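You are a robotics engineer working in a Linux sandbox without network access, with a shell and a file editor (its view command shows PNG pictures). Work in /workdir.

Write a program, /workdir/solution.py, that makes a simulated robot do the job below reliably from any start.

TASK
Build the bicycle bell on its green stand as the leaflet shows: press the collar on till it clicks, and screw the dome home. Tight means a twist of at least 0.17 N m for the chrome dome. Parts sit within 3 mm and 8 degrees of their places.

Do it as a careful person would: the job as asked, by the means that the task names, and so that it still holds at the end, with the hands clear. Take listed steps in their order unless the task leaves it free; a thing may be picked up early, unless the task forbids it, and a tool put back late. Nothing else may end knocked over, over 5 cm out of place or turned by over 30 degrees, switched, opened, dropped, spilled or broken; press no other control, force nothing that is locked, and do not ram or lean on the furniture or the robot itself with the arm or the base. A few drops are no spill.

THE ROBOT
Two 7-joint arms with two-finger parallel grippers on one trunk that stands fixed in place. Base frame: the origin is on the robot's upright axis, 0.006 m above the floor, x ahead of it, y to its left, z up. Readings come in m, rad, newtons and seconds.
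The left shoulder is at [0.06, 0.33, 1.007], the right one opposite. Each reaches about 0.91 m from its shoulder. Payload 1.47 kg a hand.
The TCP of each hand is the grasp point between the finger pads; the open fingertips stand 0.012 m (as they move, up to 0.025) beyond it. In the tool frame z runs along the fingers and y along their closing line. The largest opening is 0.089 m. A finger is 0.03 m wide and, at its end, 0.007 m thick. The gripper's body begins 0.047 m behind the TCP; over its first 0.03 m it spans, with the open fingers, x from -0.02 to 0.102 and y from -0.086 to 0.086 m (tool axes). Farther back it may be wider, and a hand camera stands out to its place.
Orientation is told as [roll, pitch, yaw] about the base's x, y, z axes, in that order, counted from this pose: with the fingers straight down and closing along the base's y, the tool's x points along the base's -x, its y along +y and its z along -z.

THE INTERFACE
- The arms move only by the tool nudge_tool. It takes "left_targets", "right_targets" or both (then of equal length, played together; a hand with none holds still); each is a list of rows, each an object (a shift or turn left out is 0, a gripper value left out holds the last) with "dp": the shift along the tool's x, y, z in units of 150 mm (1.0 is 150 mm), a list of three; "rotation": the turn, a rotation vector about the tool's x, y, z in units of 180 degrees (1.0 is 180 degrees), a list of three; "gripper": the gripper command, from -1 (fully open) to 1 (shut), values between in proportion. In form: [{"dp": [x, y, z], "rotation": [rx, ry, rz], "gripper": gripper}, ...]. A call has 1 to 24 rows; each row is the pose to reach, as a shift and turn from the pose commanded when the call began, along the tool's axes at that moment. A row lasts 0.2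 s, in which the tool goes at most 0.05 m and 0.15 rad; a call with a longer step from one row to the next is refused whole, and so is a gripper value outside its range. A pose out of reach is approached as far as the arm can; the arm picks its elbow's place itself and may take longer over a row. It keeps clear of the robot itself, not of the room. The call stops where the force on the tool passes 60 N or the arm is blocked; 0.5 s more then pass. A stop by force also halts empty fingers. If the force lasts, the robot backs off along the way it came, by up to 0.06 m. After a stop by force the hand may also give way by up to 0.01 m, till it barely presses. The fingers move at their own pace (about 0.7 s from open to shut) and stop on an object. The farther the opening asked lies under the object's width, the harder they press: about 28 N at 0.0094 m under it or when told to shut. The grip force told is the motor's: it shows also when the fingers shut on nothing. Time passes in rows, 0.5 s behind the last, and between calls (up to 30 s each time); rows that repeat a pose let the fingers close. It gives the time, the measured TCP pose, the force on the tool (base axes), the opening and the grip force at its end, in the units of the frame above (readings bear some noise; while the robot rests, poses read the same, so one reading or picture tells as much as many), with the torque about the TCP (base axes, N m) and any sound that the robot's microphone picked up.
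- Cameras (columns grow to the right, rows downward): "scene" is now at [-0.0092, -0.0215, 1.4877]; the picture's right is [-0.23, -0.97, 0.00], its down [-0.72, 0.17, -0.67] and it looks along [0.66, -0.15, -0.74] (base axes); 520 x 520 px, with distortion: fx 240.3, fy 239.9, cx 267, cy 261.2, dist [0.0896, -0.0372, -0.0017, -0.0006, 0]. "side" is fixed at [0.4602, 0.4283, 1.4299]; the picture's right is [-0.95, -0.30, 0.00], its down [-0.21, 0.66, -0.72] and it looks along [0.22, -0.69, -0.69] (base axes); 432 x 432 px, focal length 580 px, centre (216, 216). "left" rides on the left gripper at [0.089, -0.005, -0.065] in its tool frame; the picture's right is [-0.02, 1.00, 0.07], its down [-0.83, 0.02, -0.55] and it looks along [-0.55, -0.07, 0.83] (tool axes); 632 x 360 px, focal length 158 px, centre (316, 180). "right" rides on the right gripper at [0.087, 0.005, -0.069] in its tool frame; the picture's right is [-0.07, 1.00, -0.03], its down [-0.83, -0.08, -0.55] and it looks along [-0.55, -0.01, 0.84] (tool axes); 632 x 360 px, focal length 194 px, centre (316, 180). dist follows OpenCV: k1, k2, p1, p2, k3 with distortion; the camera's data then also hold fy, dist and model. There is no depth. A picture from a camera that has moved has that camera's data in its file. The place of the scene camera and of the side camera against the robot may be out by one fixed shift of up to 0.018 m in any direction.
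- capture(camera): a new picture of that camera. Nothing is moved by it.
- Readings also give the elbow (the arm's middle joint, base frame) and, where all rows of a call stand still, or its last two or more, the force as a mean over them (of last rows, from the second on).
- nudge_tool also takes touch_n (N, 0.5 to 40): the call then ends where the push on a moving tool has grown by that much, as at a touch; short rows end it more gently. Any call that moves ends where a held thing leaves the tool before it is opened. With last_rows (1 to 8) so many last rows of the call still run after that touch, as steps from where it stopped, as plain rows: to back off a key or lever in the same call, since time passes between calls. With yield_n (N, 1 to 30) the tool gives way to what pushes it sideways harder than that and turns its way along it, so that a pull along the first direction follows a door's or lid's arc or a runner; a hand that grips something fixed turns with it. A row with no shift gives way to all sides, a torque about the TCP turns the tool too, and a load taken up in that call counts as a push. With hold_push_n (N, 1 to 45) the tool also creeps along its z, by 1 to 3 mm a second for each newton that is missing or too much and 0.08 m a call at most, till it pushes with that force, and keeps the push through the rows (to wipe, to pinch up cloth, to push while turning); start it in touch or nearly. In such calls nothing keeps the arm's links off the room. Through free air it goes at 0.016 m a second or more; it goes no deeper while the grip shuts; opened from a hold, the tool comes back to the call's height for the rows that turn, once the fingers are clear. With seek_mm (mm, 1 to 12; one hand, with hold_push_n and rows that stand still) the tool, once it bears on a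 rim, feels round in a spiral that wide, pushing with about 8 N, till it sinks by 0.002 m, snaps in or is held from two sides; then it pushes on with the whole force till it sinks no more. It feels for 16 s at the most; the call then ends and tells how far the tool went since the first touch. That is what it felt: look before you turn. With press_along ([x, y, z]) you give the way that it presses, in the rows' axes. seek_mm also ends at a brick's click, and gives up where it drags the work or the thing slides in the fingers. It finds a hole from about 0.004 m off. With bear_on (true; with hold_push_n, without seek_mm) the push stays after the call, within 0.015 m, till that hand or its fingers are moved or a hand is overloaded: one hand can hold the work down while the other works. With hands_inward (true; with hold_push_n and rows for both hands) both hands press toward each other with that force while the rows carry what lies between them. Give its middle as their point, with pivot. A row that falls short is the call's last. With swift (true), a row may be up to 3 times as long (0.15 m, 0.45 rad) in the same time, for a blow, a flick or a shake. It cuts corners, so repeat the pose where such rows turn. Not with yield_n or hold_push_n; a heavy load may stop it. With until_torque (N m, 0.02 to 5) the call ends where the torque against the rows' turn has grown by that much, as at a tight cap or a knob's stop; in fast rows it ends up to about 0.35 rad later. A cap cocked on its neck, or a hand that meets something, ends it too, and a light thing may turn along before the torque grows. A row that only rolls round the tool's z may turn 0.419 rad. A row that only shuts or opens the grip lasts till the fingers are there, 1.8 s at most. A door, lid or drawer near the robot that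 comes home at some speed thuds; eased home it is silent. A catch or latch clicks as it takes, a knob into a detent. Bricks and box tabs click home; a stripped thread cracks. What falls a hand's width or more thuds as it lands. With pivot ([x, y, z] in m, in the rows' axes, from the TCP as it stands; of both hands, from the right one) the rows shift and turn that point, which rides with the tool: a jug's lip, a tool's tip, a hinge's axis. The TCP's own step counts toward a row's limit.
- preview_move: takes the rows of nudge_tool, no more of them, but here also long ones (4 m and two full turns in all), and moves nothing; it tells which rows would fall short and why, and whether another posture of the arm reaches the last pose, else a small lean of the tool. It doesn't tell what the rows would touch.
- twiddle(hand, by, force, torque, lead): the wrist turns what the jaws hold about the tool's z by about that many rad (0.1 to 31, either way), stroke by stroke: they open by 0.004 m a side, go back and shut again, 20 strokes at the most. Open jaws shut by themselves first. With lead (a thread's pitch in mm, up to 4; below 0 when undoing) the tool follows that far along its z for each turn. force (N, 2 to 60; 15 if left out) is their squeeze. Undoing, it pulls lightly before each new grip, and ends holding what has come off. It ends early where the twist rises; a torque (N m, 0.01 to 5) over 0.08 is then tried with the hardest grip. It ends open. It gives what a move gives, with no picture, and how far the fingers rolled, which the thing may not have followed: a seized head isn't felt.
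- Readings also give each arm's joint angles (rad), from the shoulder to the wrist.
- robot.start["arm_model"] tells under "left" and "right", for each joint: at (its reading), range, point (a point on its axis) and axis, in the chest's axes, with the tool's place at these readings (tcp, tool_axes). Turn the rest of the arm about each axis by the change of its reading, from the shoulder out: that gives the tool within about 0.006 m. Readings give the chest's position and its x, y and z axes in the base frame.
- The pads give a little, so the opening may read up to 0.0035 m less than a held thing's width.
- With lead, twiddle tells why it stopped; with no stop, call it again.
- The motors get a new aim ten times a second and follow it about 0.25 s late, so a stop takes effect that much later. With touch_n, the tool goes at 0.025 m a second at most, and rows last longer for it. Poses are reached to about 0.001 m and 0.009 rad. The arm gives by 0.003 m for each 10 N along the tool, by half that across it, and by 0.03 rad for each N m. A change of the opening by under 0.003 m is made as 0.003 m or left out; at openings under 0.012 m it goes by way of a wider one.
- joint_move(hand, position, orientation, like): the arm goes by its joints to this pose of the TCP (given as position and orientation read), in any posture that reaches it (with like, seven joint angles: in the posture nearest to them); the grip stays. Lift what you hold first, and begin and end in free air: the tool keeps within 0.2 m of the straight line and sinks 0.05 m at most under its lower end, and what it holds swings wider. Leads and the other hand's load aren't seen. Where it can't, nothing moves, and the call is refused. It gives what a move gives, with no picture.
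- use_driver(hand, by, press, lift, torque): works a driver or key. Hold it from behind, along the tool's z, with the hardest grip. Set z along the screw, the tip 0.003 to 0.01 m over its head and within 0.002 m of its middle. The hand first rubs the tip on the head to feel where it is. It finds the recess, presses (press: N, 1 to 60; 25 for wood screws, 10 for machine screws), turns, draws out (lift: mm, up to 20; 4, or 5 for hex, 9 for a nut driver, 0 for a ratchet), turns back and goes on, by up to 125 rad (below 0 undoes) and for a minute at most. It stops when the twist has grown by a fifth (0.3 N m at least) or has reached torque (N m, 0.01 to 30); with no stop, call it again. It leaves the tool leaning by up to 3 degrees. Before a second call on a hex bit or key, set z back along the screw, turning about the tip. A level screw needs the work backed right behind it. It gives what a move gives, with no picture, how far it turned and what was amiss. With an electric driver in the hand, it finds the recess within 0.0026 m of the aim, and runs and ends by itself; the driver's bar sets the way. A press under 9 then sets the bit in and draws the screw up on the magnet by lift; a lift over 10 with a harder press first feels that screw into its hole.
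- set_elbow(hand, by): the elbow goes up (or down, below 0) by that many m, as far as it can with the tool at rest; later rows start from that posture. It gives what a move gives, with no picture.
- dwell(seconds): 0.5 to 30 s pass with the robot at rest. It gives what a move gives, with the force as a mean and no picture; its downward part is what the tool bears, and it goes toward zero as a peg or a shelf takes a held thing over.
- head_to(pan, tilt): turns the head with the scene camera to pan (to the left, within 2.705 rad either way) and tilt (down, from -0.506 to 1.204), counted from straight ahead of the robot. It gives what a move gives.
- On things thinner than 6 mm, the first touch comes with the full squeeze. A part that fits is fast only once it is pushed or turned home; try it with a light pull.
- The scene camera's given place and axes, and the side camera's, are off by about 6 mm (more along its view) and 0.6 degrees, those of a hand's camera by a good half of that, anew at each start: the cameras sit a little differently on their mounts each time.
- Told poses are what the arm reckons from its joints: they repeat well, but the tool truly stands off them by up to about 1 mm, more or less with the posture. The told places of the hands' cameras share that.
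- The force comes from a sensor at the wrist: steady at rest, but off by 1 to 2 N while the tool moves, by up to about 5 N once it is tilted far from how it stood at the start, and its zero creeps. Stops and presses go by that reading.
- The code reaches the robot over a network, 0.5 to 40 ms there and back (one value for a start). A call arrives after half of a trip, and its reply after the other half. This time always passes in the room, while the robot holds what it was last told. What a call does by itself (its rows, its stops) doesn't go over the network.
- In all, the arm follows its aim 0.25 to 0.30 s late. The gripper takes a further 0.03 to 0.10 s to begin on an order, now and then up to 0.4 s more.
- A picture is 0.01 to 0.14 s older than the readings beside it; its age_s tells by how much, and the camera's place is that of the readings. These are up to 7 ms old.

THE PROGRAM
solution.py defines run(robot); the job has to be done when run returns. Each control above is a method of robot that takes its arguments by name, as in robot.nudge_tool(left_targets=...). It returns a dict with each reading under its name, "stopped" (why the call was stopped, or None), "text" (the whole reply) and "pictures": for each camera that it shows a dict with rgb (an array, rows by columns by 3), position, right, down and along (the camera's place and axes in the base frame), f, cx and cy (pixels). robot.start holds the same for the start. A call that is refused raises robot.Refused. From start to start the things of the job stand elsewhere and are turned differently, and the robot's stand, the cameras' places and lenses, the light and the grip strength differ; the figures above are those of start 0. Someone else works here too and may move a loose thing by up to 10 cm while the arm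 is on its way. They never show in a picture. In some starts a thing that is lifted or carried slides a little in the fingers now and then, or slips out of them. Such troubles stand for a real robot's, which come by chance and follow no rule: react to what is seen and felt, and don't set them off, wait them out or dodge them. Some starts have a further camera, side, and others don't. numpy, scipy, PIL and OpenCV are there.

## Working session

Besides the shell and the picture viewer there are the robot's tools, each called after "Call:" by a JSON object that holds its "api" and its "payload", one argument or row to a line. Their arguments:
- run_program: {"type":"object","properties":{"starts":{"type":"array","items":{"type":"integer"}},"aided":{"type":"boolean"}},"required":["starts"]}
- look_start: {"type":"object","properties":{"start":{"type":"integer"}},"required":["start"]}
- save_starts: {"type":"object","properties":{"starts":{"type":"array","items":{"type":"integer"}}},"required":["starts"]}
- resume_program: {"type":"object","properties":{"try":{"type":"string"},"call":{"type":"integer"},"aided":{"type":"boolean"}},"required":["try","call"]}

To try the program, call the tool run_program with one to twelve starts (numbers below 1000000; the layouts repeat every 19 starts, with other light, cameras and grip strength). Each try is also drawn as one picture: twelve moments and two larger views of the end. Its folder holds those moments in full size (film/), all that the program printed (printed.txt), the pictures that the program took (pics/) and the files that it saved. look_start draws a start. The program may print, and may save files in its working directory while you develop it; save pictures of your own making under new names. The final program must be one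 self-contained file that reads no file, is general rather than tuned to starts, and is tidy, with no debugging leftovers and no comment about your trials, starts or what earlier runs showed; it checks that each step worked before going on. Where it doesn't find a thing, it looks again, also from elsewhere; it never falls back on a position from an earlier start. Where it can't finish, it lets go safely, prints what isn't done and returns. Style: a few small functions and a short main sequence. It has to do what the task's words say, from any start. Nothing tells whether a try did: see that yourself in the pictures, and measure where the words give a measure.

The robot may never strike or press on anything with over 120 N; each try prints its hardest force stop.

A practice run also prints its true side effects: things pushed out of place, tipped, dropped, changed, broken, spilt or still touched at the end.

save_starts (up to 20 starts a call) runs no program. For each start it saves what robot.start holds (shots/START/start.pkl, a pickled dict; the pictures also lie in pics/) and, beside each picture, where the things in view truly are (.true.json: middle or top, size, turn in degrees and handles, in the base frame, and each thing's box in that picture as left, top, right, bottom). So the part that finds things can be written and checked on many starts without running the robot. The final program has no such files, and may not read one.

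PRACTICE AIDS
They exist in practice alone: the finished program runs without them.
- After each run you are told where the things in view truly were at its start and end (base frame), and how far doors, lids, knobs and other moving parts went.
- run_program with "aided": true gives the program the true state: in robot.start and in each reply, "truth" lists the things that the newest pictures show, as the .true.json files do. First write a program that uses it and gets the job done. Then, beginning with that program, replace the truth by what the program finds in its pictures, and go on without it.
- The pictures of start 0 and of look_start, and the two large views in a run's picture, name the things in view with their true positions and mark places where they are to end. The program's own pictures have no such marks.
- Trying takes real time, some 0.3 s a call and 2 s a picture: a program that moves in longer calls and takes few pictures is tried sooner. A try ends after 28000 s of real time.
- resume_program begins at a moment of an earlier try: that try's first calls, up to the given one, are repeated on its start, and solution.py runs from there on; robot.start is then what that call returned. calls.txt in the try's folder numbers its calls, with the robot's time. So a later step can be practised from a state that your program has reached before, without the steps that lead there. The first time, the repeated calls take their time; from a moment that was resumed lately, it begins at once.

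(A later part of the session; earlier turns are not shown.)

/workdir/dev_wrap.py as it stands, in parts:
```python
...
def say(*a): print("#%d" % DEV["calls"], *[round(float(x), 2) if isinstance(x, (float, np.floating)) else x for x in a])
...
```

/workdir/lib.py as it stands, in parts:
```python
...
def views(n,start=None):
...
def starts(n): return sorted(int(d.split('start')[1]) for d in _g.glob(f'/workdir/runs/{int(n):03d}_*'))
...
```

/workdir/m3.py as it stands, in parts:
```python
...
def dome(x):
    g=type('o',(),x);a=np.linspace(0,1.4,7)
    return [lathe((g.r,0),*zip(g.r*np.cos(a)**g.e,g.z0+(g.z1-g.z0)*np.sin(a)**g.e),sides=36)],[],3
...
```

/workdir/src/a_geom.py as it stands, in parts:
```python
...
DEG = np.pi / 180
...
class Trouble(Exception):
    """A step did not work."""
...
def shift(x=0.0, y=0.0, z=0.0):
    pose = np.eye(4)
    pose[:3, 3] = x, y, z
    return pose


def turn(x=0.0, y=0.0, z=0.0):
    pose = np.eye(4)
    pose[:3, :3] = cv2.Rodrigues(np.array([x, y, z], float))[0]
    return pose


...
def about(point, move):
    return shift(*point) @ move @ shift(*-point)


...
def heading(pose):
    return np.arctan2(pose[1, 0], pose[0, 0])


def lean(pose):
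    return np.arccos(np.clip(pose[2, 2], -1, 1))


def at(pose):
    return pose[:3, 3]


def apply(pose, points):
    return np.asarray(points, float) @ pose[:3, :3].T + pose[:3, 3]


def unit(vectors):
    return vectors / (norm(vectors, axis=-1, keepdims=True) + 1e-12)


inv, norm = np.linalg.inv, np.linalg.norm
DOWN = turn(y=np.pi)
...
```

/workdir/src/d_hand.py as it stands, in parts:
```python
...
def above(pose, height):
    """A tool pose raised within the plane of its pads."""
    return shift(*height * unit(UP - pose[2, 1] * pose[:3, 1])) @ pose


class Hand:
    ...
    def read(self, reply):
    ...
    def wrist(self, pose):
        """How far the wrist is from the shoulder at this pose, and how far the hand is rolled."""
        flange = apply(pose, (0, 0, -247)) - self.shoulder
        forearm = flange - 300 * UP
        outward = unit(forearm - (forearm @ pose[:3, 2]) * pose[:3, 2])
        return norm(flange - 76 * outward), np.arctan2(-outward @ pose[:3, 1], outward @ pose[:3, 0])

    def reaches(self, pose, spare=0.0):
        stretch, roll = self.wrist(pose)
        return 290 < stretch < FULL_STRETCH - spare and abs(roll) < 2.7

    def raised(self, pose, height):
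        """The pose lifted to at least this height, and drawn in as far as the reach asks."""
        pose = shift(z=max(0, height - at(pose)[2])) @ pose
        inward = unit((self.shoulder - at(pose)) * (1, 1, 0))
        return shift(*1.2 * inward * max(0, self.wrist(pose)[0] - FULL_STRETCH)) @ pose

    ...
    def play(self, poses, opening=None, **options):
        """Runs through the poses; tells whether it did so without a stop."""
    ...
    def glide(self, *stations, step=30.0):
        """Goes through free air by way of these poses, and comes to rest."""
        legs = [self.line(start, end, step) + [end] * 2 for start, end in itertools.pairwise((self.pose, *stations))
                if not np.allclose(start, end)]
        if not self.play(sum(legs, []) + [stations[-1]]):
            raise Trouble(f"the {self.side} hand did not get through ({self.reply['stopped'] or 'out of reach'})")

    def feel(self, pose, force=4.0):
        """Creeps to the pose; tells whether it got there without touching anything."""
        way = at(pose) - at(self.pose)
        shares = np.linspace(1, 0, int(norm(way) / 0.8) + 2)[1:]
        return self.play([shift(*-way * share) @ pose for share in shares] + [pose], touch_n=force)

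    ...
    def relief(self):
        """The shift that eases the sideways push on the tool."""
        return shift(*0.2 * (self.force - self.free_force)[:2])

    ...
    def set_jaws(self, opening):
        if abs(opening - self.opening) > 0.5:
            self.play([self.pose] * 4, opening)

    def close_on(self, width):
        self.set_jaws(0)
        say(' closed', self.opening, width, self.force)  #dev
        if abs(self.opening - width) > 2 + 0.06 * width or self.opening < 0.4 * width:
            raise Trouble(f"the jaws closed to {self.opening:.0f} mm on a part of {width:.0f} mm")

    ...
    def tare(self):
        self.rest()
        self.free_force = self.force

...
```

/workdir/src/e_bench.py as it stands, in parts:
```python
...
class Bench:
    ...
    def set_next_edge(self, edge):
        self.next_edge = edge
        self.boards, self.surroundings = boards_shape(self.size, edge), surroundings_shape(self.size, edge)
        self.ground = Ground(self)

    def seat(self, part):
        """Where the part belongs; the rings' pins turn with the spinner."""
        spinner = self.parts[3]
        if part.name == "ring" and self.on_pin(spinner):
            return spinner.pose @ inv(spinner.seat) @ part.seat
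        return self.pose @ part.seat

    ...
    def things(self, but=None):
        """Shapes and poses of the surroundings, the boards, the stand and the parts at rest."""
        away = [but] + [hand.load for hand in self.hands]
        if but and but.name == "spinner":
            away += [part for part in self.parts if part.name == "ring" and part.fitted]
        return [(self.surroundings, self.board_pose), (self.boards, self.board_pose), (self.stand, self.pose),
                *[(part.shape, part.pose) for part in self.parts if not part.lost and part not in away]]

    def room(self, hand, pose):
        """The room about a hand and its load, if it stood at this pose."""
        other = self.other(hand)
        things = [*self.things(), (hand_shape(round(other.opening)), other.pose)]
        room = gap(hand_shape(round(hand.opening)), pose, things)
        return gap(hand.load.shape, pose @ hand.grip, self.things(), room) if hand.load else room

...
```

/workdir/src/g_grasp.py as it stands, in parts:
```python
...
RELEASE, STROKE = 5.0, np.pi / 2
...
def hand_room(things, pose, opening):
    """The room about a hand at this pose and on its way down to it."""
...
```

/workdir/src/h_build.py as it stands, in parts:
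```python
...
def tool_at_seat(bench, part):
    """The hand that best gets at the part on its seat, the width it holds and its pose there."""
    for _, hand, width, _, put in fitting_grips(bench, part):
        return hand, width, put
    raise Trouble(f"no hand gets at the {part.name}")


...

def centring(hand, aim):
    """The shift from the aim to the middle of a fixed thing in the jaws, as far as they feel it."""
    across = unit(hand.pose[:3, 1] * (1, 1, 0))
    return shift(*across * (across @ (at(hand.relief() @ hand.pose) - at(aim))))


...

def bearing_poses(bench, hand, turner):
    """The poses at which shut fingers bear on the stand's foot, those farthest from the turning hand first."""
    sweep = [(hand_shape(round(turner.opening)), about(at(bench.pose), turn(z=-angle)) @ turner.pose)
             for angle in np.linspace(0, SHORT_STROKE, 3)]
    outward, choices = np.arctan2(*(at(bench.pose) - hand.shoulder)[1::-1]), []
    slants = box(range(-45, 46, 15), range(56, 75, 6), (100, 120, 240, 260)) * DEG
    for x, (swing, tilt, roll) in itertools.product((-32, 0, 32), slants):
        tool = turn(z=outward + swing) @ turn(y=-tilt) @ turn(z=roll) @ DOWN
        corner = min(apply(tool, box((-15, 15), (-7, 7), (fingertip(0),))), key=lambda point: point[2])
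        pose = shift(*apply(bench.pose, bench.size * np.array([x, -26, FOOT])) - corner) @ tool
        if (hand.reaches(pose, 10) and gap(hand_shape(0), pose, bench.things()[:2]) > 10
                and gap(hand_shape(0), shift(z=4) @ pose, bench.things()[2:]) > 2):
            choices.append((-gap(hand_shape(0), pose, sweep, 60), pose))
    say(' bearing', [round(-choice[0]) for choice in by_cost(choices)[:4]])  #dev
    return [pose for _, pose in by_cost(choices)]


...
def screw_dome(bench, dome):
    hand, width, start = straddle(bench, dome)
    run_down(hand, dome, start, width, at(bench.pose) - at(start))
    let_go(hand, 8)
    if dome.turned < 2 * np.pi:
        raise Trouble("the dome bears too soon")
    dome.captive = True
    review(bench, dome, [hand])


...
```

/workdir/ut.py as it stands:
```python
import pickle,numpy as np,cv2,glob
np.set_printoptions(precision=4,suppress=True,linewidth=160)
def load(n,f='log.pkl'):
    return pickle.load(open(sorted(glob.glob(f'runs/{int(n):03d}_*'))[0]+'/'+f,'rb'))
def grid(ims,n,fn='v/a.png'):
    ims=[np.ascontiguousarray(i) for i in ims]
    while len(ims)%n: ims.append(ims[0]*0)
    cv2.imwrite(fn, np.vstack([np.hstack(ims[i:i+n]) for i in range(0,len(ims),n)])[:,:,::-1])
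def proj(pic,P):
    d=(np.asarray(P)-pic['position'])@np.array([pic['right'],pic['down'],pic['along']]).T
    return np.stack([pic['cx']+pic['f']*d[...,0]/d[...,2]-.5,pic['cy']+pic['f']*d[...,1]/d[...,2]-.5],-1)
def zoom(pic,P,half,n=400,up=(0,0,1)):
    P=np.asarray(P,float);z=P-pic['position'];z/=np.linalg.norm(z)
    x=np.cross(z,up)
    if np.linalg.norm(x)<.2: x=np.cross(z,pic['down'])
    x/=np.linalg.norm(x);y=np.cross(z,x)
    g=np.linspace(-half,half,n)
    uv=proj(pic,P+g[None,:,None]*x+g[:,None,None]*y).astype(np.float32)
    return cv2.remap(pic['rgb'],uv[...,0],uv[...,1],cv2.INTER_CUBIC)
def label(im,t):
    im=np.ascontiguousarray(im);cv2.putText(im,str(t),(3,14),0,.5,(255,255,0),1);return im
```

```bash
cd /workdir && cut -c1-260 lib.py | head -40; sed -n 73,97p src/e_bench.py; sed -n '488,497p' runs/066_start109/calls.txt
```

```text
import glob as _g
for _f in sorted(_g.glob('/workdir/src/[a-y]_*.py')): exec(compile(open(_f).read(),_f,'exec'))
def say(*a): print(*[round(float(x), 2) if isinstance(x, (float, np.floating)) else x for x in a])
def check(*p): return ''
from ut import load,grid,label
import pickle,time
np.set_printoptions(precision=2,suppress=True,linewidth=170)
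class FakeRobot:
    def __init__(s,n): s.start=pickle.load(open(f'/workdir/shots/{n}/start.pkl','rb')) if isinstance(n,int) else n
def draw(v,items,P,half,n=450,gamma=.75,screens=()):
    eye=at(v.camera);z=unit(P-eye);x=unit(np.cross(z,UP if abs(z[2])<.97 else v.camera[:3,1]));y=np.cross(z,x);g=np.linspace(-half,half,n)
    im=cv2.remap(v.rgb,v.pixels(P+g[None,:,None]*x+g[:,None,None]*y).astype(np.float32),None,cv2.INTER_CUBIC)
    im=(255*(im/255.)**gamma).astype(np.uint8)
    for (shape,T),col in zip(items,itertools.cycle([(0,255,0),(255,255,0),(0,255,255),(255,0,255)])):
        pts,_,_=v.outline(shape,T,screens);d=apply(T,pts)-eye;d=d*(norm(P-eye)/(d@z))[:,None]
        for a,b in (np.stack([d@x,d@y],1)/half+1)/2*(n-1):
            if 0<a<n and 0<b<n: cv2.circle(im,(int(a*16),int(b*16)),12,col,-1,cv2.LINE_AA,4)
    return im
def old_views(n,start=0):
    R=FakeRobot(start);H={s:Hand(R,s) for s in('left','right')};V=[]
    for r in load(n):
        h=H[r['side']];h.opening=r['w']*1000;v=View(r['pic'],h);v.tag=r['tag'];v.truth=r['truth'];V.append(v)
    return H,V
def views(n,start=None):
    d=sorted(_g.glob(f'/workdir/runs/{int(n):03d}_start{"*" if start is None else start}'))[0];L=pickle.load(open(d+'/log.pkl','rb'))
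    b=Bench(FakeRobot(L['start']));b.set_kit(L['stand'],L['size']);b.board_pose=L['board']
    for h,e in zip(b.hands,L['errors']): h.mount_error,h.arm_error=e
    V=[]
    for i,r in enumerate(L['views']):
        h=b.hands[r['side']=='right'];h.opening=r['w'];h.told_mount=r['told_mount'];p=dict(r['pic']);p['rgb']=cv2.imdecode(p['rgb'],1);v=View(p,h);v.r=r;v.tag=r['tag'];v.n=i;V.append(v)
    b.L=L;b.clarity=.65
    return b,V
def beliefs(b,v):
    r=v.r;it=[(b.stand,r['stand'])]
    it+=[(p.shape,v.tool@r['grip'] if i==r['load'] else T) for i,(p,T) in enumerate(zip(b.parts,r['parts'])) if T is not None]
    return it
def sub(f,a,b):
    s=open(f).read(); assert a in s,(f,a); open(f,'w').write(s.replace(a,b))
def starts(n): return sorted(int(d.split('start')[1]) for d in _g.glob(f'/workdir/runs/{int(n):03d}_*'))
NAMES={'lever':'thumb lever','spring':'lever spring','cog':'cog','spinner':'spinner','ring':'striker ring','collar':'collar','dome':'chrome dome'}
    def things(self, but=None):
        """Shapes and poses of the surroundings, the boards, the stand and the parts at rest."""
        away = [but] + [hand.load for hand in self.hands]
        if but and but.name == "spinner":
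            away += [part for part in self.parts if part.name == "ring" and part.fitted]
        return [(self.surroundings, self.board_pose), (self.boards, self.board_pose), (self.stand, self.pose),
                *[(part.shape, part.pose) for part in self.parts if not part.lost and part not in away]]

    def room(self, hand, pose):
        """The room about a hand and its load, if it stood at this pose."""
        other = self.other(hand)
        things = [*self.things(), (hand_shape(round(other.opening)), other.pose)]
        room = gap(hand_shape(round(hand.opening)), pose, things)
        return gap(hand.load.shape, pose @ hand.grip, self.things(), room) if hand.load else room

    def apart(self, hand, *poses):
        """Tells whether the hand can rise from these poses without coming near the other one, when that is parked."""
        shape, home = hand_shape(round(OPEN)), self.other(hand).home
        return all(gap(shape, hand.raised(pose, at(self.pose)[2] + height), [(shape, home)]) > CLEAR + 3
                   for pose in poses for height in (70, 130))

    def passable(self, hand, stations, room=CLEAR):
        return all(hand.reaches(pose, -4) and self.room(hand, pose) > room
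                   for leg in itertools.pairwise(stations) for pose in hand.line(*leg, 12))

488 955.4 s nudge_tool
489 956.9 s nudge_tool
490 958.9 s nudge_tool
491 960.8 s nudge_tool
492 961.9 s dwell
493 963.0 s dwell
494 971.8 s nudge_tool
495 976.0 s nudge_tool
496 977.3 s nudge_tool
497 979.5 s nudge_tool
```

```bash
cd /workdir && cat > /tmp/t.py <<'E'
from lib import *
b,V=views(66,109)
v=[v for v in V if v.r['call']==482][0]; r=v.r
b.pose=r['stand']; b.board_pose=r['board']
for p,T,f in zip(b.parts,r['parts'],r['fitted']): p.pose=T;p.lost=T is None;p.fitted=f
b.set_next_edge(r['edge'])
h=b.hands[1]; b.hands[0].pose=b.hands[0].home; b.hands[0].opening=89
h.pose=v.tool; d=b.parts[-1]
print(at(h.pose),h.wrist(h.pose),r['joints'])
h.opening=61.2; h.load=d; h.grip=inv(above(h.pose,-30))@d.pose
print(b.room(h,h.pose))
for z in range(0,120,10):
    p=h.raised(h.pose,at(h.pose)[2]+z); print(z,round(b.room(h,p),1),np.round(h.wrist(p),2))
E
python3 /tmp/t.py 2>&1 | tail -16 || true; PYTHONPATH=/workdir python3 /tmp/t.py | tail -16; grep -n "reaches(" src/*.py | cut -c1-170
```

```text
[ 619.31 -294.73  795.94] (np.float64(486.6449679600285), np.float64(-2.691047070729023)) [-0.742, 0.799, 0.962, 1.803, -0.789, 0.979, -2.197]
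15.0
0 15.0 [486.64  -2.69]
10 15.0 [487.49  -2.69]
20 15.0 [488.54  -2.69]
30 15.0 [489.79  -2.69]
40 15.0 [491.24  -2.69]
50 15.0 [492.88  -2.69]
60 15.0 [494.73  -2.69]
70 15.0 [496.77  -2.69]
80 15.0 [499.    -2.69]
90 15.0 [501.42  -2.69]
100 15.0 [504.03  -2.69]
110 15.0 [506.82  -2.69]
src/d_hand.py:68:    def reaches(self, pose, spare=0.0):
src/e_bench.py:95:        return all(hand.reaches(pose, -4) and self.room(hand, pose) > room
src/e_bench.py:168:            if high and hand.reaches(pose, 6) and self.room(hand, pose) > CLEAR + 3 and not any(hidden):
src/g_grasp.py:48:            or not hand.reaches(pose, 4) or not hand.reaches(above(pose, 30), 2)
src/g_grasp.py:73:            if hand.reaches(above(sweep[0], part.entry + 8), 2) and all(hand.reaches(pose, 3) for pose in sweep):
src/g_grasp.py:137:    return (any(all(hand.reaches(tool, 15) for tool in swerves) for hand in bench.hands)
src/g_grasp.py:147:        pick_room(bench, hand, part, pick, width)[0] > 0.5 and hand.reaches(pick, 12) for hand, pick, width in picks))
src/g_grasp.py:165:                           if hand.reaches(pose, 6) and hand.reaches(above(pose, 40), 2)):
src/g_grasp.py:307:            if (all(hand.reaches(pose, 4) for pose in stations) and free(start, end) and bench.apart(hand, *stations)
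src/h_build.py:220:        if (hand.reaches(pose, 10) and gap(hand_shape(0), pose, bench.things()[:2]) > 10Traceback (most recent call last):
  File "/tmp/t.py", line 1, in <module>
    from lib import *
  File "/workdir/lib.py", line 2, in <module>
    for _f in sorted(_g.glob('/workdir/src/[a-y]_*.py')): exec(compile(open(_f).read(),_f,'exec'))
                                                          ~~~~^^^^^^^^^^^^^^^^^^^^^^^^^^^^^^^^^^^^
  File "/workdir/src/a_geom.py", line 11, in <module>
    import cv2
ModuleNotFoundError: No module named 'cv2'
```

```bash
cd /workdir && cat runs/066*/full.txt | grep " lifted" | sed 's/.*\[//; s/\]//' | awk '{print $3}' | sort -n | head -8 | tr '\n' ' '; python3 - <<'E'
p='src/h_build.py'; s=open(p).read()
def between(a,b,new):
    global s
    s=s[:s.index(a)]+new+s[s.index(b):]
def sub(a,b):
    global s
    assert s.count(a)==1,(a,s.count(a))
    s=s.replace(a,b)
between('def centring','def bearing_poses','''def centred(hand, pose, middle):
    """The pose shifted to the middle (tool frame) of the fixed thing in the jaws, as far as they feel it."""
    across = unit(hand.pose[:3, 1] * (1, 1, 0))
    return shift(*across * (across @ (apply(hand.relief() @ hand.pose, middle) - apply(pose, middle)))) @ pose


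def turns_freely(hand, start, middle, angle):
    """Turns the held dome on by this angle, unless the twist rises."""
    return hand.play([about(apply(start, middle), turn(z=-step)) @ start for step in np.linspace(0, angle, 14)[1:]],
                     until_torque=0.06)


def run_down(hand, dome, start, width, middle):
    """Turns the dome stroke by stroke until it bears. The hand keeps to its middle, or the stand would walk."""
    hand.tare()
    for _ in range(24):
        hand.close_on(width)
        start = centred(hand, start, middle)
        if turns_freely(hand, shift(z=-1.2) @ start, middle, STROKE):
            dome.turned += STROKE
        elif not turns_freely(hand, hand.pose, middle, 10 * DEG):
            say(" stroke end", hand.force - hand.free_force, hand.torque[2] * 1000, heading(hand.pose @ inv(start)) / DEG)  #dev
            return
        say(" stroke", at(hand.pose) - at(start), hand.force - hand.free_force, hand.torque[2] * 1000, heading(hand.pose @ inv(start)) / DEG, at(start)[:2])  #dev
        start = centred(hand, start, middle)
        hand.set_jaws(width + 8)
        hand.glide(above(start, 1.5))
        hand.feel(start)
    raise Trouble("the dome does not draw down")


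''')
sub("run_down(hand, dome, start, width, at(bench.pose) - at(start))","run_down(hand, dome, start, width, apply(inv(start) @ bench.seat(dome), dome.shape.middle))")
open(p,'w').write(s)
p='src/d_hand.py'; s=open(p).read()
sub("abs(roll) < 2.7","abs(roll) < 2.7 - spare / 100")
open(p,'w').write(s)
E
grep -n "STROKE" src/g_grasp.py src/b_kit.py | cut -c1-200; sed -n 58,80p src/g_grasp.py
```

```text
-1. -0.8 -0.8 -0.8 -0.8 -0.8 -0.8 -0.7 src/g_grasp.py:5:RELEASE, STROKE = 5.0, np.pi / 2
src/g_grasp.py:67:    strokes = [about(at(seat), turn(z=-share * STROKE)) for share in ((0, 0.5, 1) if part.name == "dome" else (0,))]

def tool_on(frame, width, offset, tilt):
    """The pose of a tool with its fingertips on a hold, set off along the pads and tilted camera side up."""
    return frame @ DOWN @ turn(y=tilt) @ shift(offset, 0, 2 - fingertip(width))


def fitting_grips(bench, part):
    """The ways to hold the part on its seat, the best first: (cost, hand, width, grip, the tool's pose)."""
    things, seat = bench.things(part), bench.seat(part)
    strokes = [about(at(seat), turn(z=-share * STROKE)) for share in ((0, 0.5, 1) if part.name == "dome" else (0,))]

    def tried(cost, frame, width, offset, tilt):
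        for hand, twin, flip in itertools.product(bench.hands, part.twins[:max(1, part.symmetry // 2)], (0, np.pi)):
            grip = inv(tool_on(frame @ turn(z=flip), width, offset, tilt * DEG))
            sweep = strokes @ seat @ twin @ inv(grip)
            if hand.reaches(above(sweep[0], part.entry + 8), 2) and all(hand.reaches(pose, 3) for pose in sweep):
                room = min(hand_room(things, above(pose, part.slack), opening)
                           for pose in sweep for opening in (width, width + RELEASE))
                if room > 0.3:
                    yield cost + 1 / room - 0.25, hand, width, grip, sweep[0]

    holds = enumerate(part.holds[:2 if part.name == "spinner" else 1])
    return refined(by_cost((2 * rank + 0.02 * offset ** 2 + 0.4 * abs(tilt), *hold, offset, tilt)
```

```bash
cd /workdir && grep -n "def centred" -A36 src/h_build.py | grep -v "#dev" | cut -c1-130 | head -12; grep -n "2.7 - spare" src/d_hand.py; cat > t_sweep.py <<'E'
from lib import *
for s in starts(66):
    b,V=views(66,s)
    r=V[-1].r
    b.pose=r['stand']; b.board_pose=r['board']
    for p,T,f in zip(b.parts,r['parts'],r['fitted']): p.pose=T;p.lost=T is None;p.fitted=f
    b.set_next_edge(r['edge'])
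    d=b.parts[-1]
    h,w,start=tool_at_seat(b,d)
    print(s,h.side,round(lean(start@DOWN)/DEG),[round(hand_room(b.things(d),shift(z=-1.2)@about(at(b.seat(d)),turn(z=-a*DEG))@start,w),1) for a in (0,22,45,68,90,100)],[round(h.wrist(about(at(b.seat(d)),turn(z=-a*DEG))@start)[1],2) for a in (0,100)])
E
python3 t_sweep.py | sed 's/np.float64//g'
```

```text
184:def centred(hand, pose, middle):
185-    """The pose shifted to the middle (tool frame) of the fixed thing in the jaws, as far as they feel it."""
186-    across = unit(hand.pose[:3, 1] * (1, 1, 0))
187-    return shift(*across * (across @ (apply(hand.relief() @ hand.pose, middle) - apply(pose, middle)))) @ pose
188-
189-
190-def turns_freely(hand, start, middle, angle):
191-    """Turns the held dome on by this angle, unless the twist rises."""
192-    return hand.play([about(apply(start, middle), turn(z=-step)) @ start for step in np.linspace(0, angle, 14)[1:]],
193-                     until_torque=0.06)
194-
195-
70:        return 290 < stretch < FULL_STRETCH - spare and abs(roll) < 2.7 - spare / 100
105 right 0 [(1.8), (1.8), (1.8), (1.8), (1.8), (1.8)] [(0.65), (2.39)]
106 right 0 [(1.8), (1.7), (1.7), (1.7), (1.8), (1.8)] [(0.27), (2.02)]
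107 right 0 [(1.4), (1.4), (1.5), (1.4), (1.4), (1.4)] [(0.41), (2.15)]
108 right 0 [(1.6), (1.5), (1.5), (1.5), (1.6), (1.6)] [(0.58), (2.32)]
109 right 0 [(1.8), (1.8), (1.8), (1.8), (1.8), (1.8)] [(0.26), (2.0)]
110 right 0 [(1.7), (1.7), (1.7), (1.7), (1.7), (1.7)] [(0.2), (1.95)]
111 right 0 [(1.6), (1.6), (1.6), (1.6), (1.7), (1.7)] [(0.19), (1.94)]
112 right 0 [(1.3), (1.3), (1.3), (1.3), (1.3), (1.3)] [(0.57), (2.31)]
113 right 0 [(1.4), (1.4), (1.4), (1.4), (1.4), (1.4)] [(0.55), (2.29)]
114 right 0 [(1.8), (1.8), (1.8), (1.8), (1.8), (1.8)] [(0.54), (2.28)]
115 right 0 [(1.4), (1.4), (1.4), (1.4), (1.4), (1.4)] [(0.54), (2.29)]
120 left 0 [(1.3), (1.3), (1.3), (1.3), (1.3), (1.3)] [(-0.54), (1.2)]
```

```bash
cd /workdir && ./fin.sh && cp solution.py old/final_v30.py && rm -rf old/v30 && cp -r src old/v30 && grep -n "say(\|DEV\|#dev\|open(" solution.py | head; sed -n 1,22p solution.py
```

```text
unused {'__init__', '_', 'run'}
undefined {'trouble'}
1899 lines
"""Builds the bicycle bell: lever, spring, cog, spinner, two rings, collar and dome.

Things are located by laying their outlines over the hand cameras' pictures.
Poses are 4 x 4 matrices in the base frame, and all lengths are in millimetres.
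"""
import contextlib
import dataclasses
import functools
import itertools

import cv2
import numpy as np
from scipy.ndimage import maximum_filter
from scipy.spatial import ConvexHull
from scipy.spatial.transform import Rotation

UP = np.array([0.0, 0.0, 1.0])
DEG = np.pi / 180
CHANCE = np.random.default_rng(0)


class Trouble(Exception):
```

Call:
{"api": "run_program", "payload": {
  "starts": [116,117,118,119,121,122,123,124,125,126,127,139]
}}

```text
start 116: the program ran to its end; ended at 1191 s after 586 calls; force stops 0; side effects: bell spinner on the floor; picture: runs/067_start116/film.png
truly, at the start (base frame, m): thumb lever middle [0.611, 0.049, 0.759], turned -175.0 degrees; cog middle [0.613, -0.117, 0.77], turned -116.0 degrees; spinner middle [0.704, -0.037, 0.77], turned -151.0 degrees; striker ring middle [0.586, -0.273, 0.77], turned -84.0 degrees; striker ring middle [0.579, -0.319, 0.77], turned 96.0 degrees; chrome dome middle [0.687, -0.366, 0.771], turned -40.0 degrees; bell base middle [0.637, -0.201, 0.802], turned -98.0 degrees; bicycle bell board middle [0.634, -0.2, 0.761], turned -98.0 degrees; black lock nut middle [0.609, 0.119, 0.77], turned -96.0 degrees; lock washer middle [0.605, 0.174, 0.771], turned -96.0 degrees; hub cone middle [0.669, 0.113, 0.771], turned -96.0 degrees; leaflet middle [0.855, -0.259, 0.876], turned -95.0 degrees
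truly, at the end (base frame, m): thumb lever middle [0.619, -0.189, 0.828], turned -99.0 degrees; lever spring middle [0.622, -0.196, 0.824], turned 156.0 degrees; cog middle [0.637, -0.213, 0.823], turned -131.0 degrees; spinner middle [0.011, -0.277, 0.016], turned -154.0 degrees; striker ring middle [0.586, -0.273, 0.77], turned -84.0 degrees; striker ring middle [0.579, -0.319, 0.77], turned 96.0 degrees; chrome dome middle [0.687, -0.366, 0.771], turned -40.0 degrees; lock washer middle [0.605, 0.174, 0.771], turned -96.0 degrees; black lock nut middle [0.609, 0.119, 0.77], turned -96.0 degrees; hub cone middle [0.669, 0.113, 0.771], turned -96.0 degrees; snap ring middle [0.666, 0.188, 0.771], turned -96.0 degrees; hub sprocket middle [0.658, 0.278, 0.77], turned -96.0 degrees; driver middle [0.74, 0.116, 0.772], turned -96.0 degrees; ball cage middle [0.751, 0.196, 0.764], turned -96.0 degrees; ball ring middle [0.757, 0.28, 0.768], turned -96.0 degrees; axle stand middle [0.736, 0.382, 0.823], turned -96.0 degrees
Trouble: the spinner slipped out of the fingers
Trouble: the spinner is not to be seen
Trouble: the spinner is not to be seen
Trouble: the spinner is not to be seen
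Not done: spinner, ring, ring, collar, dome

start 117: the program ran to its end; ended at 1732 s after 846 calls; force stops 0; side effects: none; picture: runs/067_start117/film.png
truly, at the start (base frame, m): thumb lever middle [0.7, 0.335, 0.759], turned -153.0 degrees; lever spring middle [0.693, 0.216, 0.759], turned -78.0 degrees; cog middle [0.619, 0.201, 0.759], turned -157.0 degrees; spinner middle [0.556, 0.145, 0.743], turned 104.0 degrees; striker ring middle [0.649, 0.032, 0.759], turned -93.0 degrees; striker ring middle [0.659, -0.017, 0.759], turned -60.0 degrees; collar middle [0.723, 0.047, 0.759], turned -78.0 degrees; chrome dome middle [0.625, -0.098, 0.757], turned -120.0 degrees; black lock nut middle [0.538, 0.416, 0.757], turned -78.0 degrees; lock washer middle [0.518, 0.467, 0.758], turned -78.0 degrees; hub cone middle [0.596, 0.428, 0.758], turned -78.0 degrees; snap ring middle [0.572, 0.497, 0.758], turned -78.0 degrees; bell base middle [0.674, 0.125, 0.794], turned -78.0 degrees; driver middle [0.663, 0.451, 0.759], turned -78.0 degrees; bicycle bell board middle [0.671, 0.124, 0.749], turned -78.0 degrees; hub sprocket middle [0.537, 0.58, 0.757], turned -78.0 degrees
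truly, at the end (base frame, m): thumb lever middle [0.65, 0.13, 0.822], turned -77.0 degrees; lever spring middle [0.656, 0.123, 0.817], turned -95.0 degrees; cog middle [0.677, 0.112, 0.816], turned -165.0 degrees; spinner middle [0.674, 0.126, 0.822], turned 101.0 degrees; striker ring middle [0.678, 0.109, 0.827], turned -93.0 degrees; striker ring middle [0.671, 0.142, 0.827], turned -89.0 degrees; collar middle [0.674, 0.125, 0.83], turned -13.0 degrees; chrome dome middle [0.674, 0.125, 0.83], turned 24.0 degrees; snap ring middle [0.572, 0.497, 0.758], turned -78.0 degrees; hub sprocket middle [0.537, 0.58, 0.757], turned -78.0 degrees; driver middle [0.663, 0.451, 0.759], turned -78.0 degrees; ball cage middle [0.649, 0.53, 0.759], turned -78.0 degrees; ball ring middle [0.629, 0.611, 0.755], turned -78.0 degrees; axle stand middle [0.58, 0.701, 0.809], turned -78.0 degrees; hub gear board middle [0.553, 0.692, 0.749], turned -78.0 degrees; bell base middle [0.673, 0.125, 0.794], turned -79.0 degrees
Trouble: the collar slipped out of the fingers
The bell is built.

start 118: the program ran to its end; ended at 1433 s after 698 calls; force stops 0; side effects: none; picture: runs/067_start118/film.png
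truly, at the start (base frame, m): thumb lever middle [0.7, 0.312, 0.759], turned 133.0 degrees; lever spring middle [0.73, 0.189, 0.759], turned 99.0 degrees; cog middle [0.651, 0.171, 0.759], turned 166.0 degrees; spinner middle [0.636, 0.074, 0.759], turned 175.0 degrees; striker ring middle [0.687, -0.009, 0.759], turned 112.0 degrees; striker ring middle [0.699, -0.061, 0.759], turned -68.0 degrees; collar middle [0.766, 0.009, 0.758], turned -77.0 degrees; chrome dome middle [0.69, -0.134, 0.76], turned 172.0 degrees; black lock nut middle [0.571, 0.385, 0.754], turned -77.0 degrees; lock washer middle [0.55, 0.434, 0.755], turned -77.0 degrees; hub cone middle [0.627, 0.398, 0.756], turned -77.0 degrees
truly, at the end (base frame, m): thumb lever middle [0.688, 0.095, 0.826], turned -79.0 degrees; lever spring middle [0.694, 0.088, 0.821], turned 83.0 degrees; cog middle [0.717, 0.076, 0.82], turned 160.0 degrees; spinner middle [0.714, 0.09, 0.825], turned 103.0 degrees; striker ring middle [0.71, 0.108, 0.832], turned 113.0 degrees; striker ring middle [0.719, 0.073, 0.832], turned 56.0 degrees; collar middle [0.714, 0.09, 0.834], turned -52.0 degrees; chrome dome middle [0.714, 0.09, 0.834], turned -68.0 degrees; black lock nut middle [0.571, 0.385, 0.754], turned -77.0 degrees; lock washer middle [0.55, 0.434, 0.755], turned -77.0 degrees; hub cone middle [0.627, 0.398, 0.756], turned -77.0 degrees; snap ring middle [0.602, 0.465, 0.755], turned -77.0 degrees; hub sprocket middle [0.566, 0.546, 0.755], turned -77.0 degrees; driver middle [0.692, 0.422, 0.757], turned -77.0 degrees; ball cage middle [0.677, 0.499, 0.749], turned -77.0 degrees; ball ring middle [0.656, 0.578, 0.752], turned -77.0 degrees
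The bell is built.

start 119: the program ran to its end; ended at 1331 s after 664 calls; force stops 0; side effects: none; picture: runs/067_start119/film.png
truly, at the start (base frame, m): thumb lever middle [0.702, 0.069, 0.767], turned -14.0 degrees; lever spring middle [0.705, -0.089, 0.772], turned 179.0 degrees; cog middle [0.63, -0.074, 0.772], turned 148.0 degrees; spinner middle [0.737, 0.021, 0.773], turned 38.0 degrees; striker ring middle [0.591, -0.244, 0.772], turned -89.0 degrees; striker ring middle [0.58, -0.295, 0.772], turned 84.0 degrees; collar middle [0.666, -0.26, 0.772], turned -101.0 degrees; chrome dome middle [0.618, -0.388, 0.773], turned -42.0 degrees; black lock nut middle [0.635, 0.142, 0.771], turned -101.0 degrees; lock washer middle [0.636, 0.199, 0.772], turned -101.0 degrees; hub cone middle [0.695, 0.13, 0.772], turned -101.0 degrees; snap ring middle [0.7, 0.207, 0.771], turned -101.0 degrees; driver middle [0.769, 0.125, 0.773], turned -101.0 degrees; hub sprocket middle [0.701, 0.301, 0.771], turned -101.0 degrees; bell base middle [0.652, -0.168, 0.808], turned -101.0 degrees; ball cage middle [0.788, 0.207, 0.772], turned -101.0 degrees
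truly, at the end (base frame, m): thumb lever middle [0.633, -0.154, 0.837], turned -103.0 degrees; lever spring middle [0.636, -0.162, 0.832], turned 177.0 degrees; cog middle [0.651, -0.181, 0.831], turned 135.0 degrees; spinner middle [0.653, -0.168, 0.836], turned 78.0 degrees; striker ring middle [0.657, -0.151, 0.842], turned -90.0 degrees; striker ring middle [0.65, -0.184, 0.842], turned 69.0 degrees; collar middle [0.653, -0.168, 0.844], turned -103.0 degrees; chrome dome middle [0.653, -0.168, 0.845], turned -72.0 degrees; black lock nut middle [0.635, 0.142, 0.771], turned -101.0 degrees; hub cone middle [0.695, 0.13, 0.772], turned -101.0 degrees; snap ring middle [0.7, 0.207, 0.771], turned -101.0 degrees; hub sprocket middle [0.701, 0.301, 0.771], turned -101.0 degrees; driver middle [0.769, 0.125, 0.773], turned -101.0 degrees; ball cage middle [0.788, 0.207, 0.772], turned -101.0 degrees; ball ring middle [0.802, 0.293, 0.768], turned -101.0 degrees; axle stand middle [0.791, 0.4, 0.826], turned -101.0 degrees
The bell is built.

start 121: the program ran to its end; ended at 1265 s after 642 calls; force stops 0; side effects: none; picture: runs/067_start121/film.png
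truly, at the start (base frame, m): thumb lever middle [0.784, -0.075, 0.764], turned -145.0 degrees; lever spring middle [0.743, -0.162, 0.758], turned -24.0 degrees; cog middle [0.683, -0.138, 0.764], turned -1.0 degrees; spinner middle [0.706, -0.099, 0.764], turned -132.0 degrees; striker ring middle [0.65, -0.294, 0.764], turned -114.0 degrees; striker ring middle [0.642, -0.341, 0.764], turned 91.0 degrees; collar middle [0.695, -0.297, 0.758], turned -35.0 degrees; chrome dome middle [0.717, -0.488, 0.753], turned -21.0 degrees; black lock nut middle [0.687, 0.087, 0.763], turned -100.0 degrees; hub cone middle [0.745, 0.076, 0.764], turned -100.0 degrees; snap ring middle [0.749, 0.15, 0.764], turned -100.0 degrees; hub sprocket middle [0.747, 0.239, 0.763], turned -100.0 degrees; bell base middle [0.705, -0.223, 0.796], turned -100.0 degrees; driver middle [0.816, 0.073, 0.765], turned -100.0 degrees; bicycle bell board middle [0.701, -0.222, 0.754], turned -100.0 degrees; ball cage middle [0.832, 0.151, 0.764], turned -100.0 degrees
truly, at the end (base frame, m): thumb lever middle [0.686, -0.208, 0.822], turned -107.0 degrees; lever spring middle [0.687, -0.217, 0.818], turned -76.0 degrees; cog middle [0.7, -0.234, 0.817], turned -14.0 degrees; spinner middle [0.703, -0.222, 0.822], turned -104.0 degrees; striker ring middle [0.708, -0.206, 0.827], turned -150.0 degrees; striker ring middle [0.699, -0.238, 0.827], turned 53.0 degrees; collar middle [0.703, -0.222, 0.829], turned -31.0 degrees; chrome dome middle [0.703, -0.222, 0.83], turned 127.0 degrees; hub cone middle [0.745, 0.076, 0.764], turned -100.0 degrees; snap ring middle [0.749, 0.15, 0.764], turned -100.0 degrees; hub sprocket middle [0.747, 0.239, 0.763], turned -100.0 degrees; driver middle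 [0.816, 0.073, 0.765], turned -100.0 degrees; ball cage middle [0.832, 0.151, 0.764], turned -100.0 degrees; ball ring middle [0.844, 0.233, 0.761], turned -100.0 degrees; axle stand middle [0.832, 0.335, 0.815], turned -100.0 degrees; hub gear board middle [0.803, 0.337, 0.755], turned -100.0 degrees
Trouble: the spring is no longer where it was
The bell is built.

start 122: the program ran to its end; ended at 1396 s after 682 calls; force stops 0; side effects: none; picture: runs/067_start122/film.png
truly, at the start (base frame, m): thumb lever middle [0.555, 0.147, 0.761], turned -133.0 degrees; lever spring middle [0.66, 0.217, 0.76], turned -75.0 degrees; cog middle [0.584, 0.197, 0.76], turned -98.0 degrees; spinner middle [0.635, 0.252, 0.76], turned 67.0 degrees; striker ring middle [0.624, 0.023, 0.76], turned -82.0 degrees; striker ring middle [0.637, -0.027, 0.76], turned 120.0 degrees; collar middle [0.7, 0.043, 0.76], turned -75.0 degrees; chrome dome middle [0.71, -0.134, 0.749], turned -88.0 degrees; black lock nut middle [0.495, 0.398, 0.757], turned -75.0 degrees; hub cone middle [0.553, 0.413, 0.759], turned -75.0 degrees; lock washer middle [0.471, 0.449, 0.758], turned -75.0 degrees; snap ring middle [0.525, 0.483, 0.758], turned -75.0 degrees; bell base middle [0.645, 0.121, 0.796], turned -75.0 degrees; driver middle [0.62, 0.441, 0.76], turned -75.0 degrees; bicycle bell board middle [0.642, 0.12, 0.75], turned -75.0 degrees; ball cage middle [0.602, 0.521, 0.758], turned -75.0 degrees
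truly, at the end (base frame, m): thumb lever middle [0.62, 0.127, 0.825], turned -78.0 degrees; lever spring middle [0.626, 0.12, 0.821], turned -137.0 degrees; cog middle [0.648, 0.109, 0.82], turned -102.0 degrees; spinner middle [0.645, 0.123, 0.825], turned 103.0 degrees; striker ring middle [0.649, 0.107, 0.831], turned -83.0 degrees; striker ring middle [0.641, 0.14, 0.831], turned 102.0 degrees; collar middle [0.645, 0.123, 0.833], turned -76.0 degrees; chrome dome middle [0.645, 0.123, 0.834], turned -45.0 degrees; hub cone middle [0.553, 0.413, 0.759], turned -75.0 degrees; snap ring middle [0.525, 0.483, 0.758], turned -75.0 degrees; hub sprocket middle [0.485, 0.566, 0.758], turned -75.0 degrees; driver middle [0.62, 0.441, 0.76], turned -75.0 degrees; ball cage middle [0.602, 0.521, 0.758], turned -75.0 degrees; ball ring middle [0.578, 0.602, 0.755], turned -75.0 degrees; axle stand middle [0.522, 0.692, 0.811], turned -75.0 degrees; hub gear board middle [0.495, 0.681, 0.75], turned -75.0 degrees
The bell is built.

start 123: the program ran to its end; ended at 1359 s after 673 calls; force stops 0; side effects: none; picture: runs/067_start123/film.png
truly, at the start (base frame, m): thumb lever middle [0.701, 0.059, 0.771], turned -27.0 degrees; lever spring middle [0.643, 0.285, 0.765], turned -166.0 degrees; cog middle [0.581, 0.251, 0.771], turned 88.0 degrees; spinner middle [0.512, 0.331, 0.771], turned -119.0 degrees; striker ring middle [0.617, 0.087, 0.771], turned -92.0 degrees; striker ring middle [0.629, 0.039, 0.771], turned -64.0 degrees; collar middle [0.701, 0.094, 0.765], turned -164.0 degrees; chrome dome middle [0.685, -0.045, 0.768], turned -63.0 degrees; bell base middle [0.639, 0.179, 0.805], turned -76.0 degrees; bicycle bell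 board middle [0.635, 0.178, 0.761], turned -76.0 degrees; black lock nut middle [0.492, 0.469, 0.769], turned -76.0 degrees; hub cone middle [0.549, 0.483, 0.77], turned -76.0 degrees; lock washer middle [0.469, 0.519, 0.77], turned -76.0 degrees; snap ring middle [0.521, 0.551, 0.77], turned -76.0 degrees; driver middle [0.614, 0.51, 0.771], turned -76.0 degrees
truly, at the end (base frame, m): thumb lever middle [0.61, 0.185, 0.832], turned -78.0 degrees; lever spring middle [0.616, 0.178, 0.828], turned -137.0 degrees; cog middle [0.636, 0.167, 0.827], turned 86.0 degrees; spinner middle [0.633, 0.18, 0.832], turned -78.0 degrees; striker ring middle [0.63, 0.197, 0.838], turned -155.0 degrees; striker ring middle [0.637, 0.164, 0.838], turned -94.0 degrees; collar middle [0.633, 0.18, 0.84], turned 162.0 degrees; chrome dome middle [0.633, 0.18, 0.84], turned -43.0 degrees; black lock nut middle [0.492, 0.469, 0.769], turned -76.0 degrees; lock washer middle [0.469, 0.519, 0.77], turned -76.0 degrees; hub cone middle [0.549, 0.483, 0.77], turned -76.0 degrees; snap ring middle [0.521, 0.551, 0.77], turned -76.0 degrees; hub sprocket middle [0.483, 0.633, 0.769], turned -76.0 degrees; driver middle [0.614, 0.51, 0.771], turned -76.0 degrees; ball cage middle [0.597, 0.587, 0.763], turned -76.0 degrees; ball ring middle [0.574, 0.668, 0.767], turned -76.0 degrees
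The bell is built.

start 124: the program ran to its end; ended at 1268 s after 649 calls; force stops 0; side effects: none; picture: runs/067_start124/film.png
truly, at the start (base frame, m): thumb lever middle [0.511, -0.299, 0.766], turned -88.0 degrees; cog middle [0.617, -0.076, 0.766], turned 33.0 degrees; spinner middle [0.527, -0.205, 0.766], turned -51.0 degrees; striker ring middle [0.567, -0.252, 0.766], turned -111.0 degrees; striker ring middle [0.554, -0.304, 0.766], turned -114.0 degrees; collar middle [0.645, -0.271, 0.765], turned -104.0 degrees; chrome dome middle [0.6, -0.401, 0.767], turned -31.0 degrees; bell base middle [0.635, -0.175, 0.803], turned -104.0 degrees; black lock nut middle [0.635, 0.136, 0.763], turned -104.0 degrees; bicycle bell board middle [0.631, -0.174, 0.755], turned -104.0 degrees; hub cone middle [0.694, 0.121, 0.764], turned -104.0 degrees; lock washer middle [0.639, 0.193, 0.764], turned -104.0 degrees; snap ring middle [0.703, 0.198, 0.764], turned -104.0 degrees; driver middle [0.767, 0.113, 0.765], turned -104.0 degrees
truly, at the end (base frame, m): thumb lever middle [0.616, -0.159, 0.833], turned -104.0 degrees; lever spring middle [0.618, -0.168, 0.828], turned -81.0 degrees; cog middle [0.633, -0.189, 0.827], turned 16.0 degrees; spinner middle [0.637, -0.175, 0.833], turned -105.0 degrees; striker ring middle [0.641, -0.158, 0.839], turned -109.0 degrees; striker ring middle [0.633, -0.193, 0.839], turned -114.0 degrees; collar middle [0.637, -0.175, 0.841], turned -104.0 degrees; chrome dome middle [0.637, -0.175, 0.841], turned -166.0 degrees; lock washer middle [0.639, 0.193, 0.764], turned -104.0 degrees; black lock nut middle [0.635, 0.136, 0.763], turned -104.0 degrees; hub cone middle [0.694, 0.121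, 0.764], turned -104.0 degrees; snap ring middle [0.703, 0.198, 0.764], turned -104.0 degrees; hub sprocket middle [0.708, 0.291, 0.763], turned -104.0 degrees; driver middle [0.767, 0.113, 0.765], turned -104.0 degrees; ball cage middle [0.79, 0.193, 0.765], turned -104.0 degrees; ball ring middle [0.809, 0.278, 0.761], turned -104.0 degrees
The bell is built.

start 125: the program ran to its end; ended at 1740 s after 875 calls; force stops 0; side effects: none; picture: runs/067_start125/film.png
truly, at the start (base frame, m): thumb lever middle [0.647, 0.007, 0.766], turned 45.0 degrees; lever spring middle [0.746, -0.077, 0.765], turned -98.0 degrees; cog middle [0.669, -0.066, 0.765], turned 43.0 degrees; spinner middle [0.669, 0.095, 0.75], turned -150.0 degrees; striker ring middle [0.639, -0.238, 0.765], turned 102.0 degrees; striker ring middle [0.631, -0.289, 0.765], turned 98.0 degrees; collar middle [0.715, -0.249, 0.765], turned -98.0 degrees; chrome dome middle [0.712, -0.429, 0.754], turned -19.0 degrees; black lock nut middle [0.666, 0.159, 0.763], turned -98.0 degrees
truly, at the end (base frame, m): thumb lever middle [0.676, -0.146, 0.829], turned -98.0 degrees; lever spring middle [0.679, -0.154, 0.825], turned 178.0 degrees; cog middle [0.696, -0.172, 0.824], turned 41.0 degrees; spinner middle [0.697, -0.158, 0.829], turned -98.0 degrees; striker ring middle [0.7, -0.141, 0.835], turned 103.0 degrees; striker ring middle [0.695, -0.175, 0.835], turned 70.0 degrees; collar middle [0.697, -0.158, 0.837], turned -90.0 degrees; chrome dome middle [0.697, -0.158, 0.838], turned -142.0 degrees; black lock nut middle [0.666, 0.159, 0.763], turned -98.0 degrees; hub cone middle [0.725, 0.15, 0.764], turned -98.0 degrees; snap ring middle [0.727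, 0.225, 0.764], turned -98.0 degrees; hub sprocket middle [0.722, 0.316, 0.763], turned -98.0 degrees; driver middle [0.797, 0.149, 0.765], turned -98.0 degrees; ball cage middle [0.812, 0.229, 0.757], turned -98.0 degrees; ball ring middle [0.821, 0.313, 0.76], turned -98.0 degrees; axle stand middle [0.805, 0.416, 0.816], turned -98.0 degrees
Trouble: the spring slipped out of the fingers
Trouble: the collar slipped out of the fingers
The bell is built.

start 126: the program ran to its end; ended at 1360 s after 682 calls; force stops 0; side effects: none; picture: runs/067_start126/film.png
truly, at the start (base frame, m): thumb lever middle [0.511, 0.084, 0.748], turned -107.0 degrees; cog middle [0.61, -0.006, 0.76], turned -20.0 degrees; spinner middle [0.552, -0.23, 0.748], turned 84.0 degrees; striker ring middle [0.625, -0.169, 0.76], turned 101.0 degrees; chrome dome middle [0.618, -0.322, 0.755], turned -138.0 degrees; black lock nut middle [0.543, 0.213, 0.759], turned -84.0 degrees; lock washer middle [0.527, 0.268, 0.76], turned -84.0 degrees; bell base middle [0.657, -0.083, 0.793], turned -83.0 degrees; bicycle bell board middle [0.653, -0.083, 0.75], turned -83.0 degrees; hub cone middle [0.604, 0.22, 0.761], turned -84.0 degrees; snap ring middle [0.586, 0.295, 0.76], turned -84.0 degrees
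truly, at the end (base frame, m): thumb lever middle [0.633, -0.079, 0.82], turned -89.0 degrees; lever spring middle [0.637, -0.086, 0.815], turned 173.0 degrees; cog middle [0.655, -0.1, 0.814], turned -35.0 degrees; spinner middle [0.654, -0.087, 0.819], turned 92.0 degrees; striker ring middle [0.654, -0.07, 0.825], turned 95.0 degrees; collar middle [0.654, -0.087, 0.827], turned 65.0 degrees; chrome dome middle [0.654, -0.087, 0.827], turned -81.0 degrees; lock washer middle [0.527, 0.268, 0.76], turned -84.0 degrees; black lock nut middle [0.543, 0.213, 0.759], turned -84.0 degrees; hub cone middle [0.604, 0.22, 0.761], turned -84.0 degrees; snap ring middle [0.586, 0.295, 0.76], turned -84.0 degrees; hub sprocket middle [0.558, 0.385, 0.76], turned -84.0 degrees; driver middle [0.676, 0.238, 0.762], turned -84.0 degrees; ball cage middle [0.67, 0.321, 0.76], turned -84.0 degrees; ball ring middle [0.657, 0.408, 0.757], turned -84.0 degrees; axle stand middle [0.614, 0.506, 0.814], turned -84.0 degrees
The bell is built.

start 127: the program ran to its end; ended at 1260 s after 649 calls; force stops 0; side effects: none; picture: runs/067_start127/film.png
truly, at the start (base frame, m): thumb lever middle [0.614, 0.009, 0.769], turned 115.0 degrees; lever spring middle [0.692, -0.13, 0.769], turned -101.0 degrees; cog middle [0.618, -0.115, 0.769], turned -155.0 degrees; spinner middle [0.566, -0.095, 0.769], turned 177.0 degrees; striker ring middle [0.58, -0.281, 0.769], turned -115.0 degrees; striker ring middle [0.57, -0.33, 0.769], turned -93.0 degrees; chrome dome middle [0.664, -0.342, 0.77], turned 81.0 degrees; bell base middle [0.639, -0.206, 0.803], turned -101.0 degrees; bicycle bell board middle [0.636, -0.206, 0.759], turned -101.0 degrees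; black lock nut middle [0.615, 0.123, 0.766], turned -97.0 degrees; lock washer middle [0.613, 0.177, 0.767], turned -97.0 degrees; hub cone middle [0.673, 0.116, 0.768], turned -97.0 degrees; snap ring middle [0.672, 0.188, 0.767], turned -97.0 degrees
truly, at the end (base frame, m): thumb lever middle [0.622, -0.193, 0.831], turned -103.0 degrees; lever spring middle [0.624, -0.201, 0.827], turned -103.0 degrees; cog middle [0.639, -0.22, 0.826], turned -167.0 degrees; spinner middle [0.642, -0.207, 0.831], turned 78.0 degrees; striker ring middle [0.646, -0.19, 0.837], turned -139.0 degrees; striker ring middle [0.638, -0.224, 0.837], turned -94.0 degrees; chrome dome middle [0.642, -0.207, 0.839], turned -91.0 degrees; black lock nut middle [0.615, 0.123, 0.766], turned -97.0 degrees; lock washer middle [0.613, 0.177, 0.767], turned -97.0 degrees; snap ring middle [0.672, 0.188, 0.767], turned -97.0 degrees; hub sprocket middle [0.667, 0.277, 0.767], turned -97.0 degrees; driver middle [0.743, 0.116, 0.769], turned -97.0 degrees; ball cage middle [0.755, 0.194, 0.768], turned -97.0 degrees; ball ring middle [0.763, 0.276, 0.764], turned -97.0 degrees; axle stand middle [0.745, 0.376, 0.818], turned -97.0 degrees; hub gear board middle [0.717, 0.376, 0.759], turned -97.0 degrees
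The bell is built.

start 139: the program ran to its end; ended at 1433 s after 701 calls; force stops 0; side effects: none; picture: runs/067_start139/film.png
truly, at the start (base frame, m): thumb lever middle [0.596, -0.025, 0.745], turned -32.0 degrees; lever spring middle [0.693, 0.116, 0.754], turned -168.0 degrees; cog middle [0.624, 0.099, 0.754], turned -112.0 degrees; spinner middle [0.75, 0.079, 0.754], turned -101.0 degrees; striker ring middle [0.658, -0.059, 0.754], turned 115.0 degrees; collar middle [0.716, -0.056, 0.748], turned 91.0 degrees; chrome dome middle [0.788, -0.123, 0.755], turned 61.0 degrees; black lock nut middle [0.537, 0.322, 0.754], turned -77.0 degrees; lock washer middle [0.515, 0.375, 0.755], turned -77.0 degrees; hub cone middle [0.598, 0.336, 0.755], turned -77.0 degrees; snap ring middle [0.571, 0.408, 0.755], turned -77.0 degrees; bell base middle [0.678, 0.029, 0.786], turned -76.0 degrees; driver middle [0.667, 0.362, 0.756], turned -77.0 degrees; bicycle bell board middle [0.675, 0.028, 0.744], turned -76.0 degrees
truly, at the end (base frame, m): thumb lever middle [0.657, 0.033, 0.813], turned -78.0 degrees; lever spring middle [0.663, 0.027, 0.809], turned -171.0 degrees; cog middle [0.683, 0.016, 0.808], turned -111.0 degrees; spinner middle [0.68, 0.029, 0.813], turned -76.0 degrees; striker ring middle [0.676, 0.044, 0.818], turned 103.0 degrees; collar middle [0.68, 0.029, 0.82], turned 76.0 degrees; chrome dome middle [0.68, 0.029, 0.821], turned 64.0 degrees; black lock nut middle [0.537, 0.322, 0.754], turned -77.0 degrees; lock washer middle [0.515, 0.375, 0.755], turned -77.0 degrees; hub cone middle [0.598, 0.336, 0.755], turned -77.0 degrees; snap ring middle [0.571, 0.408, 0.755], turned -77.0 degrees; hub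 sprocket middle [0.533, 0.495, 0.754], turned -77.0 degrees; driver middle [0.667, 0.362, 0.756], turned -77.0 degrees; ball cage middle [0.652, 0.444, 0.756], turned -77.0 degrees; ball ring middle [0.629, 0.529, 0.751], turned -77.0 degrees; axle stand middle [0.575, 0.623, 0.809], turned -77.0 degrees
The bell is built.
```

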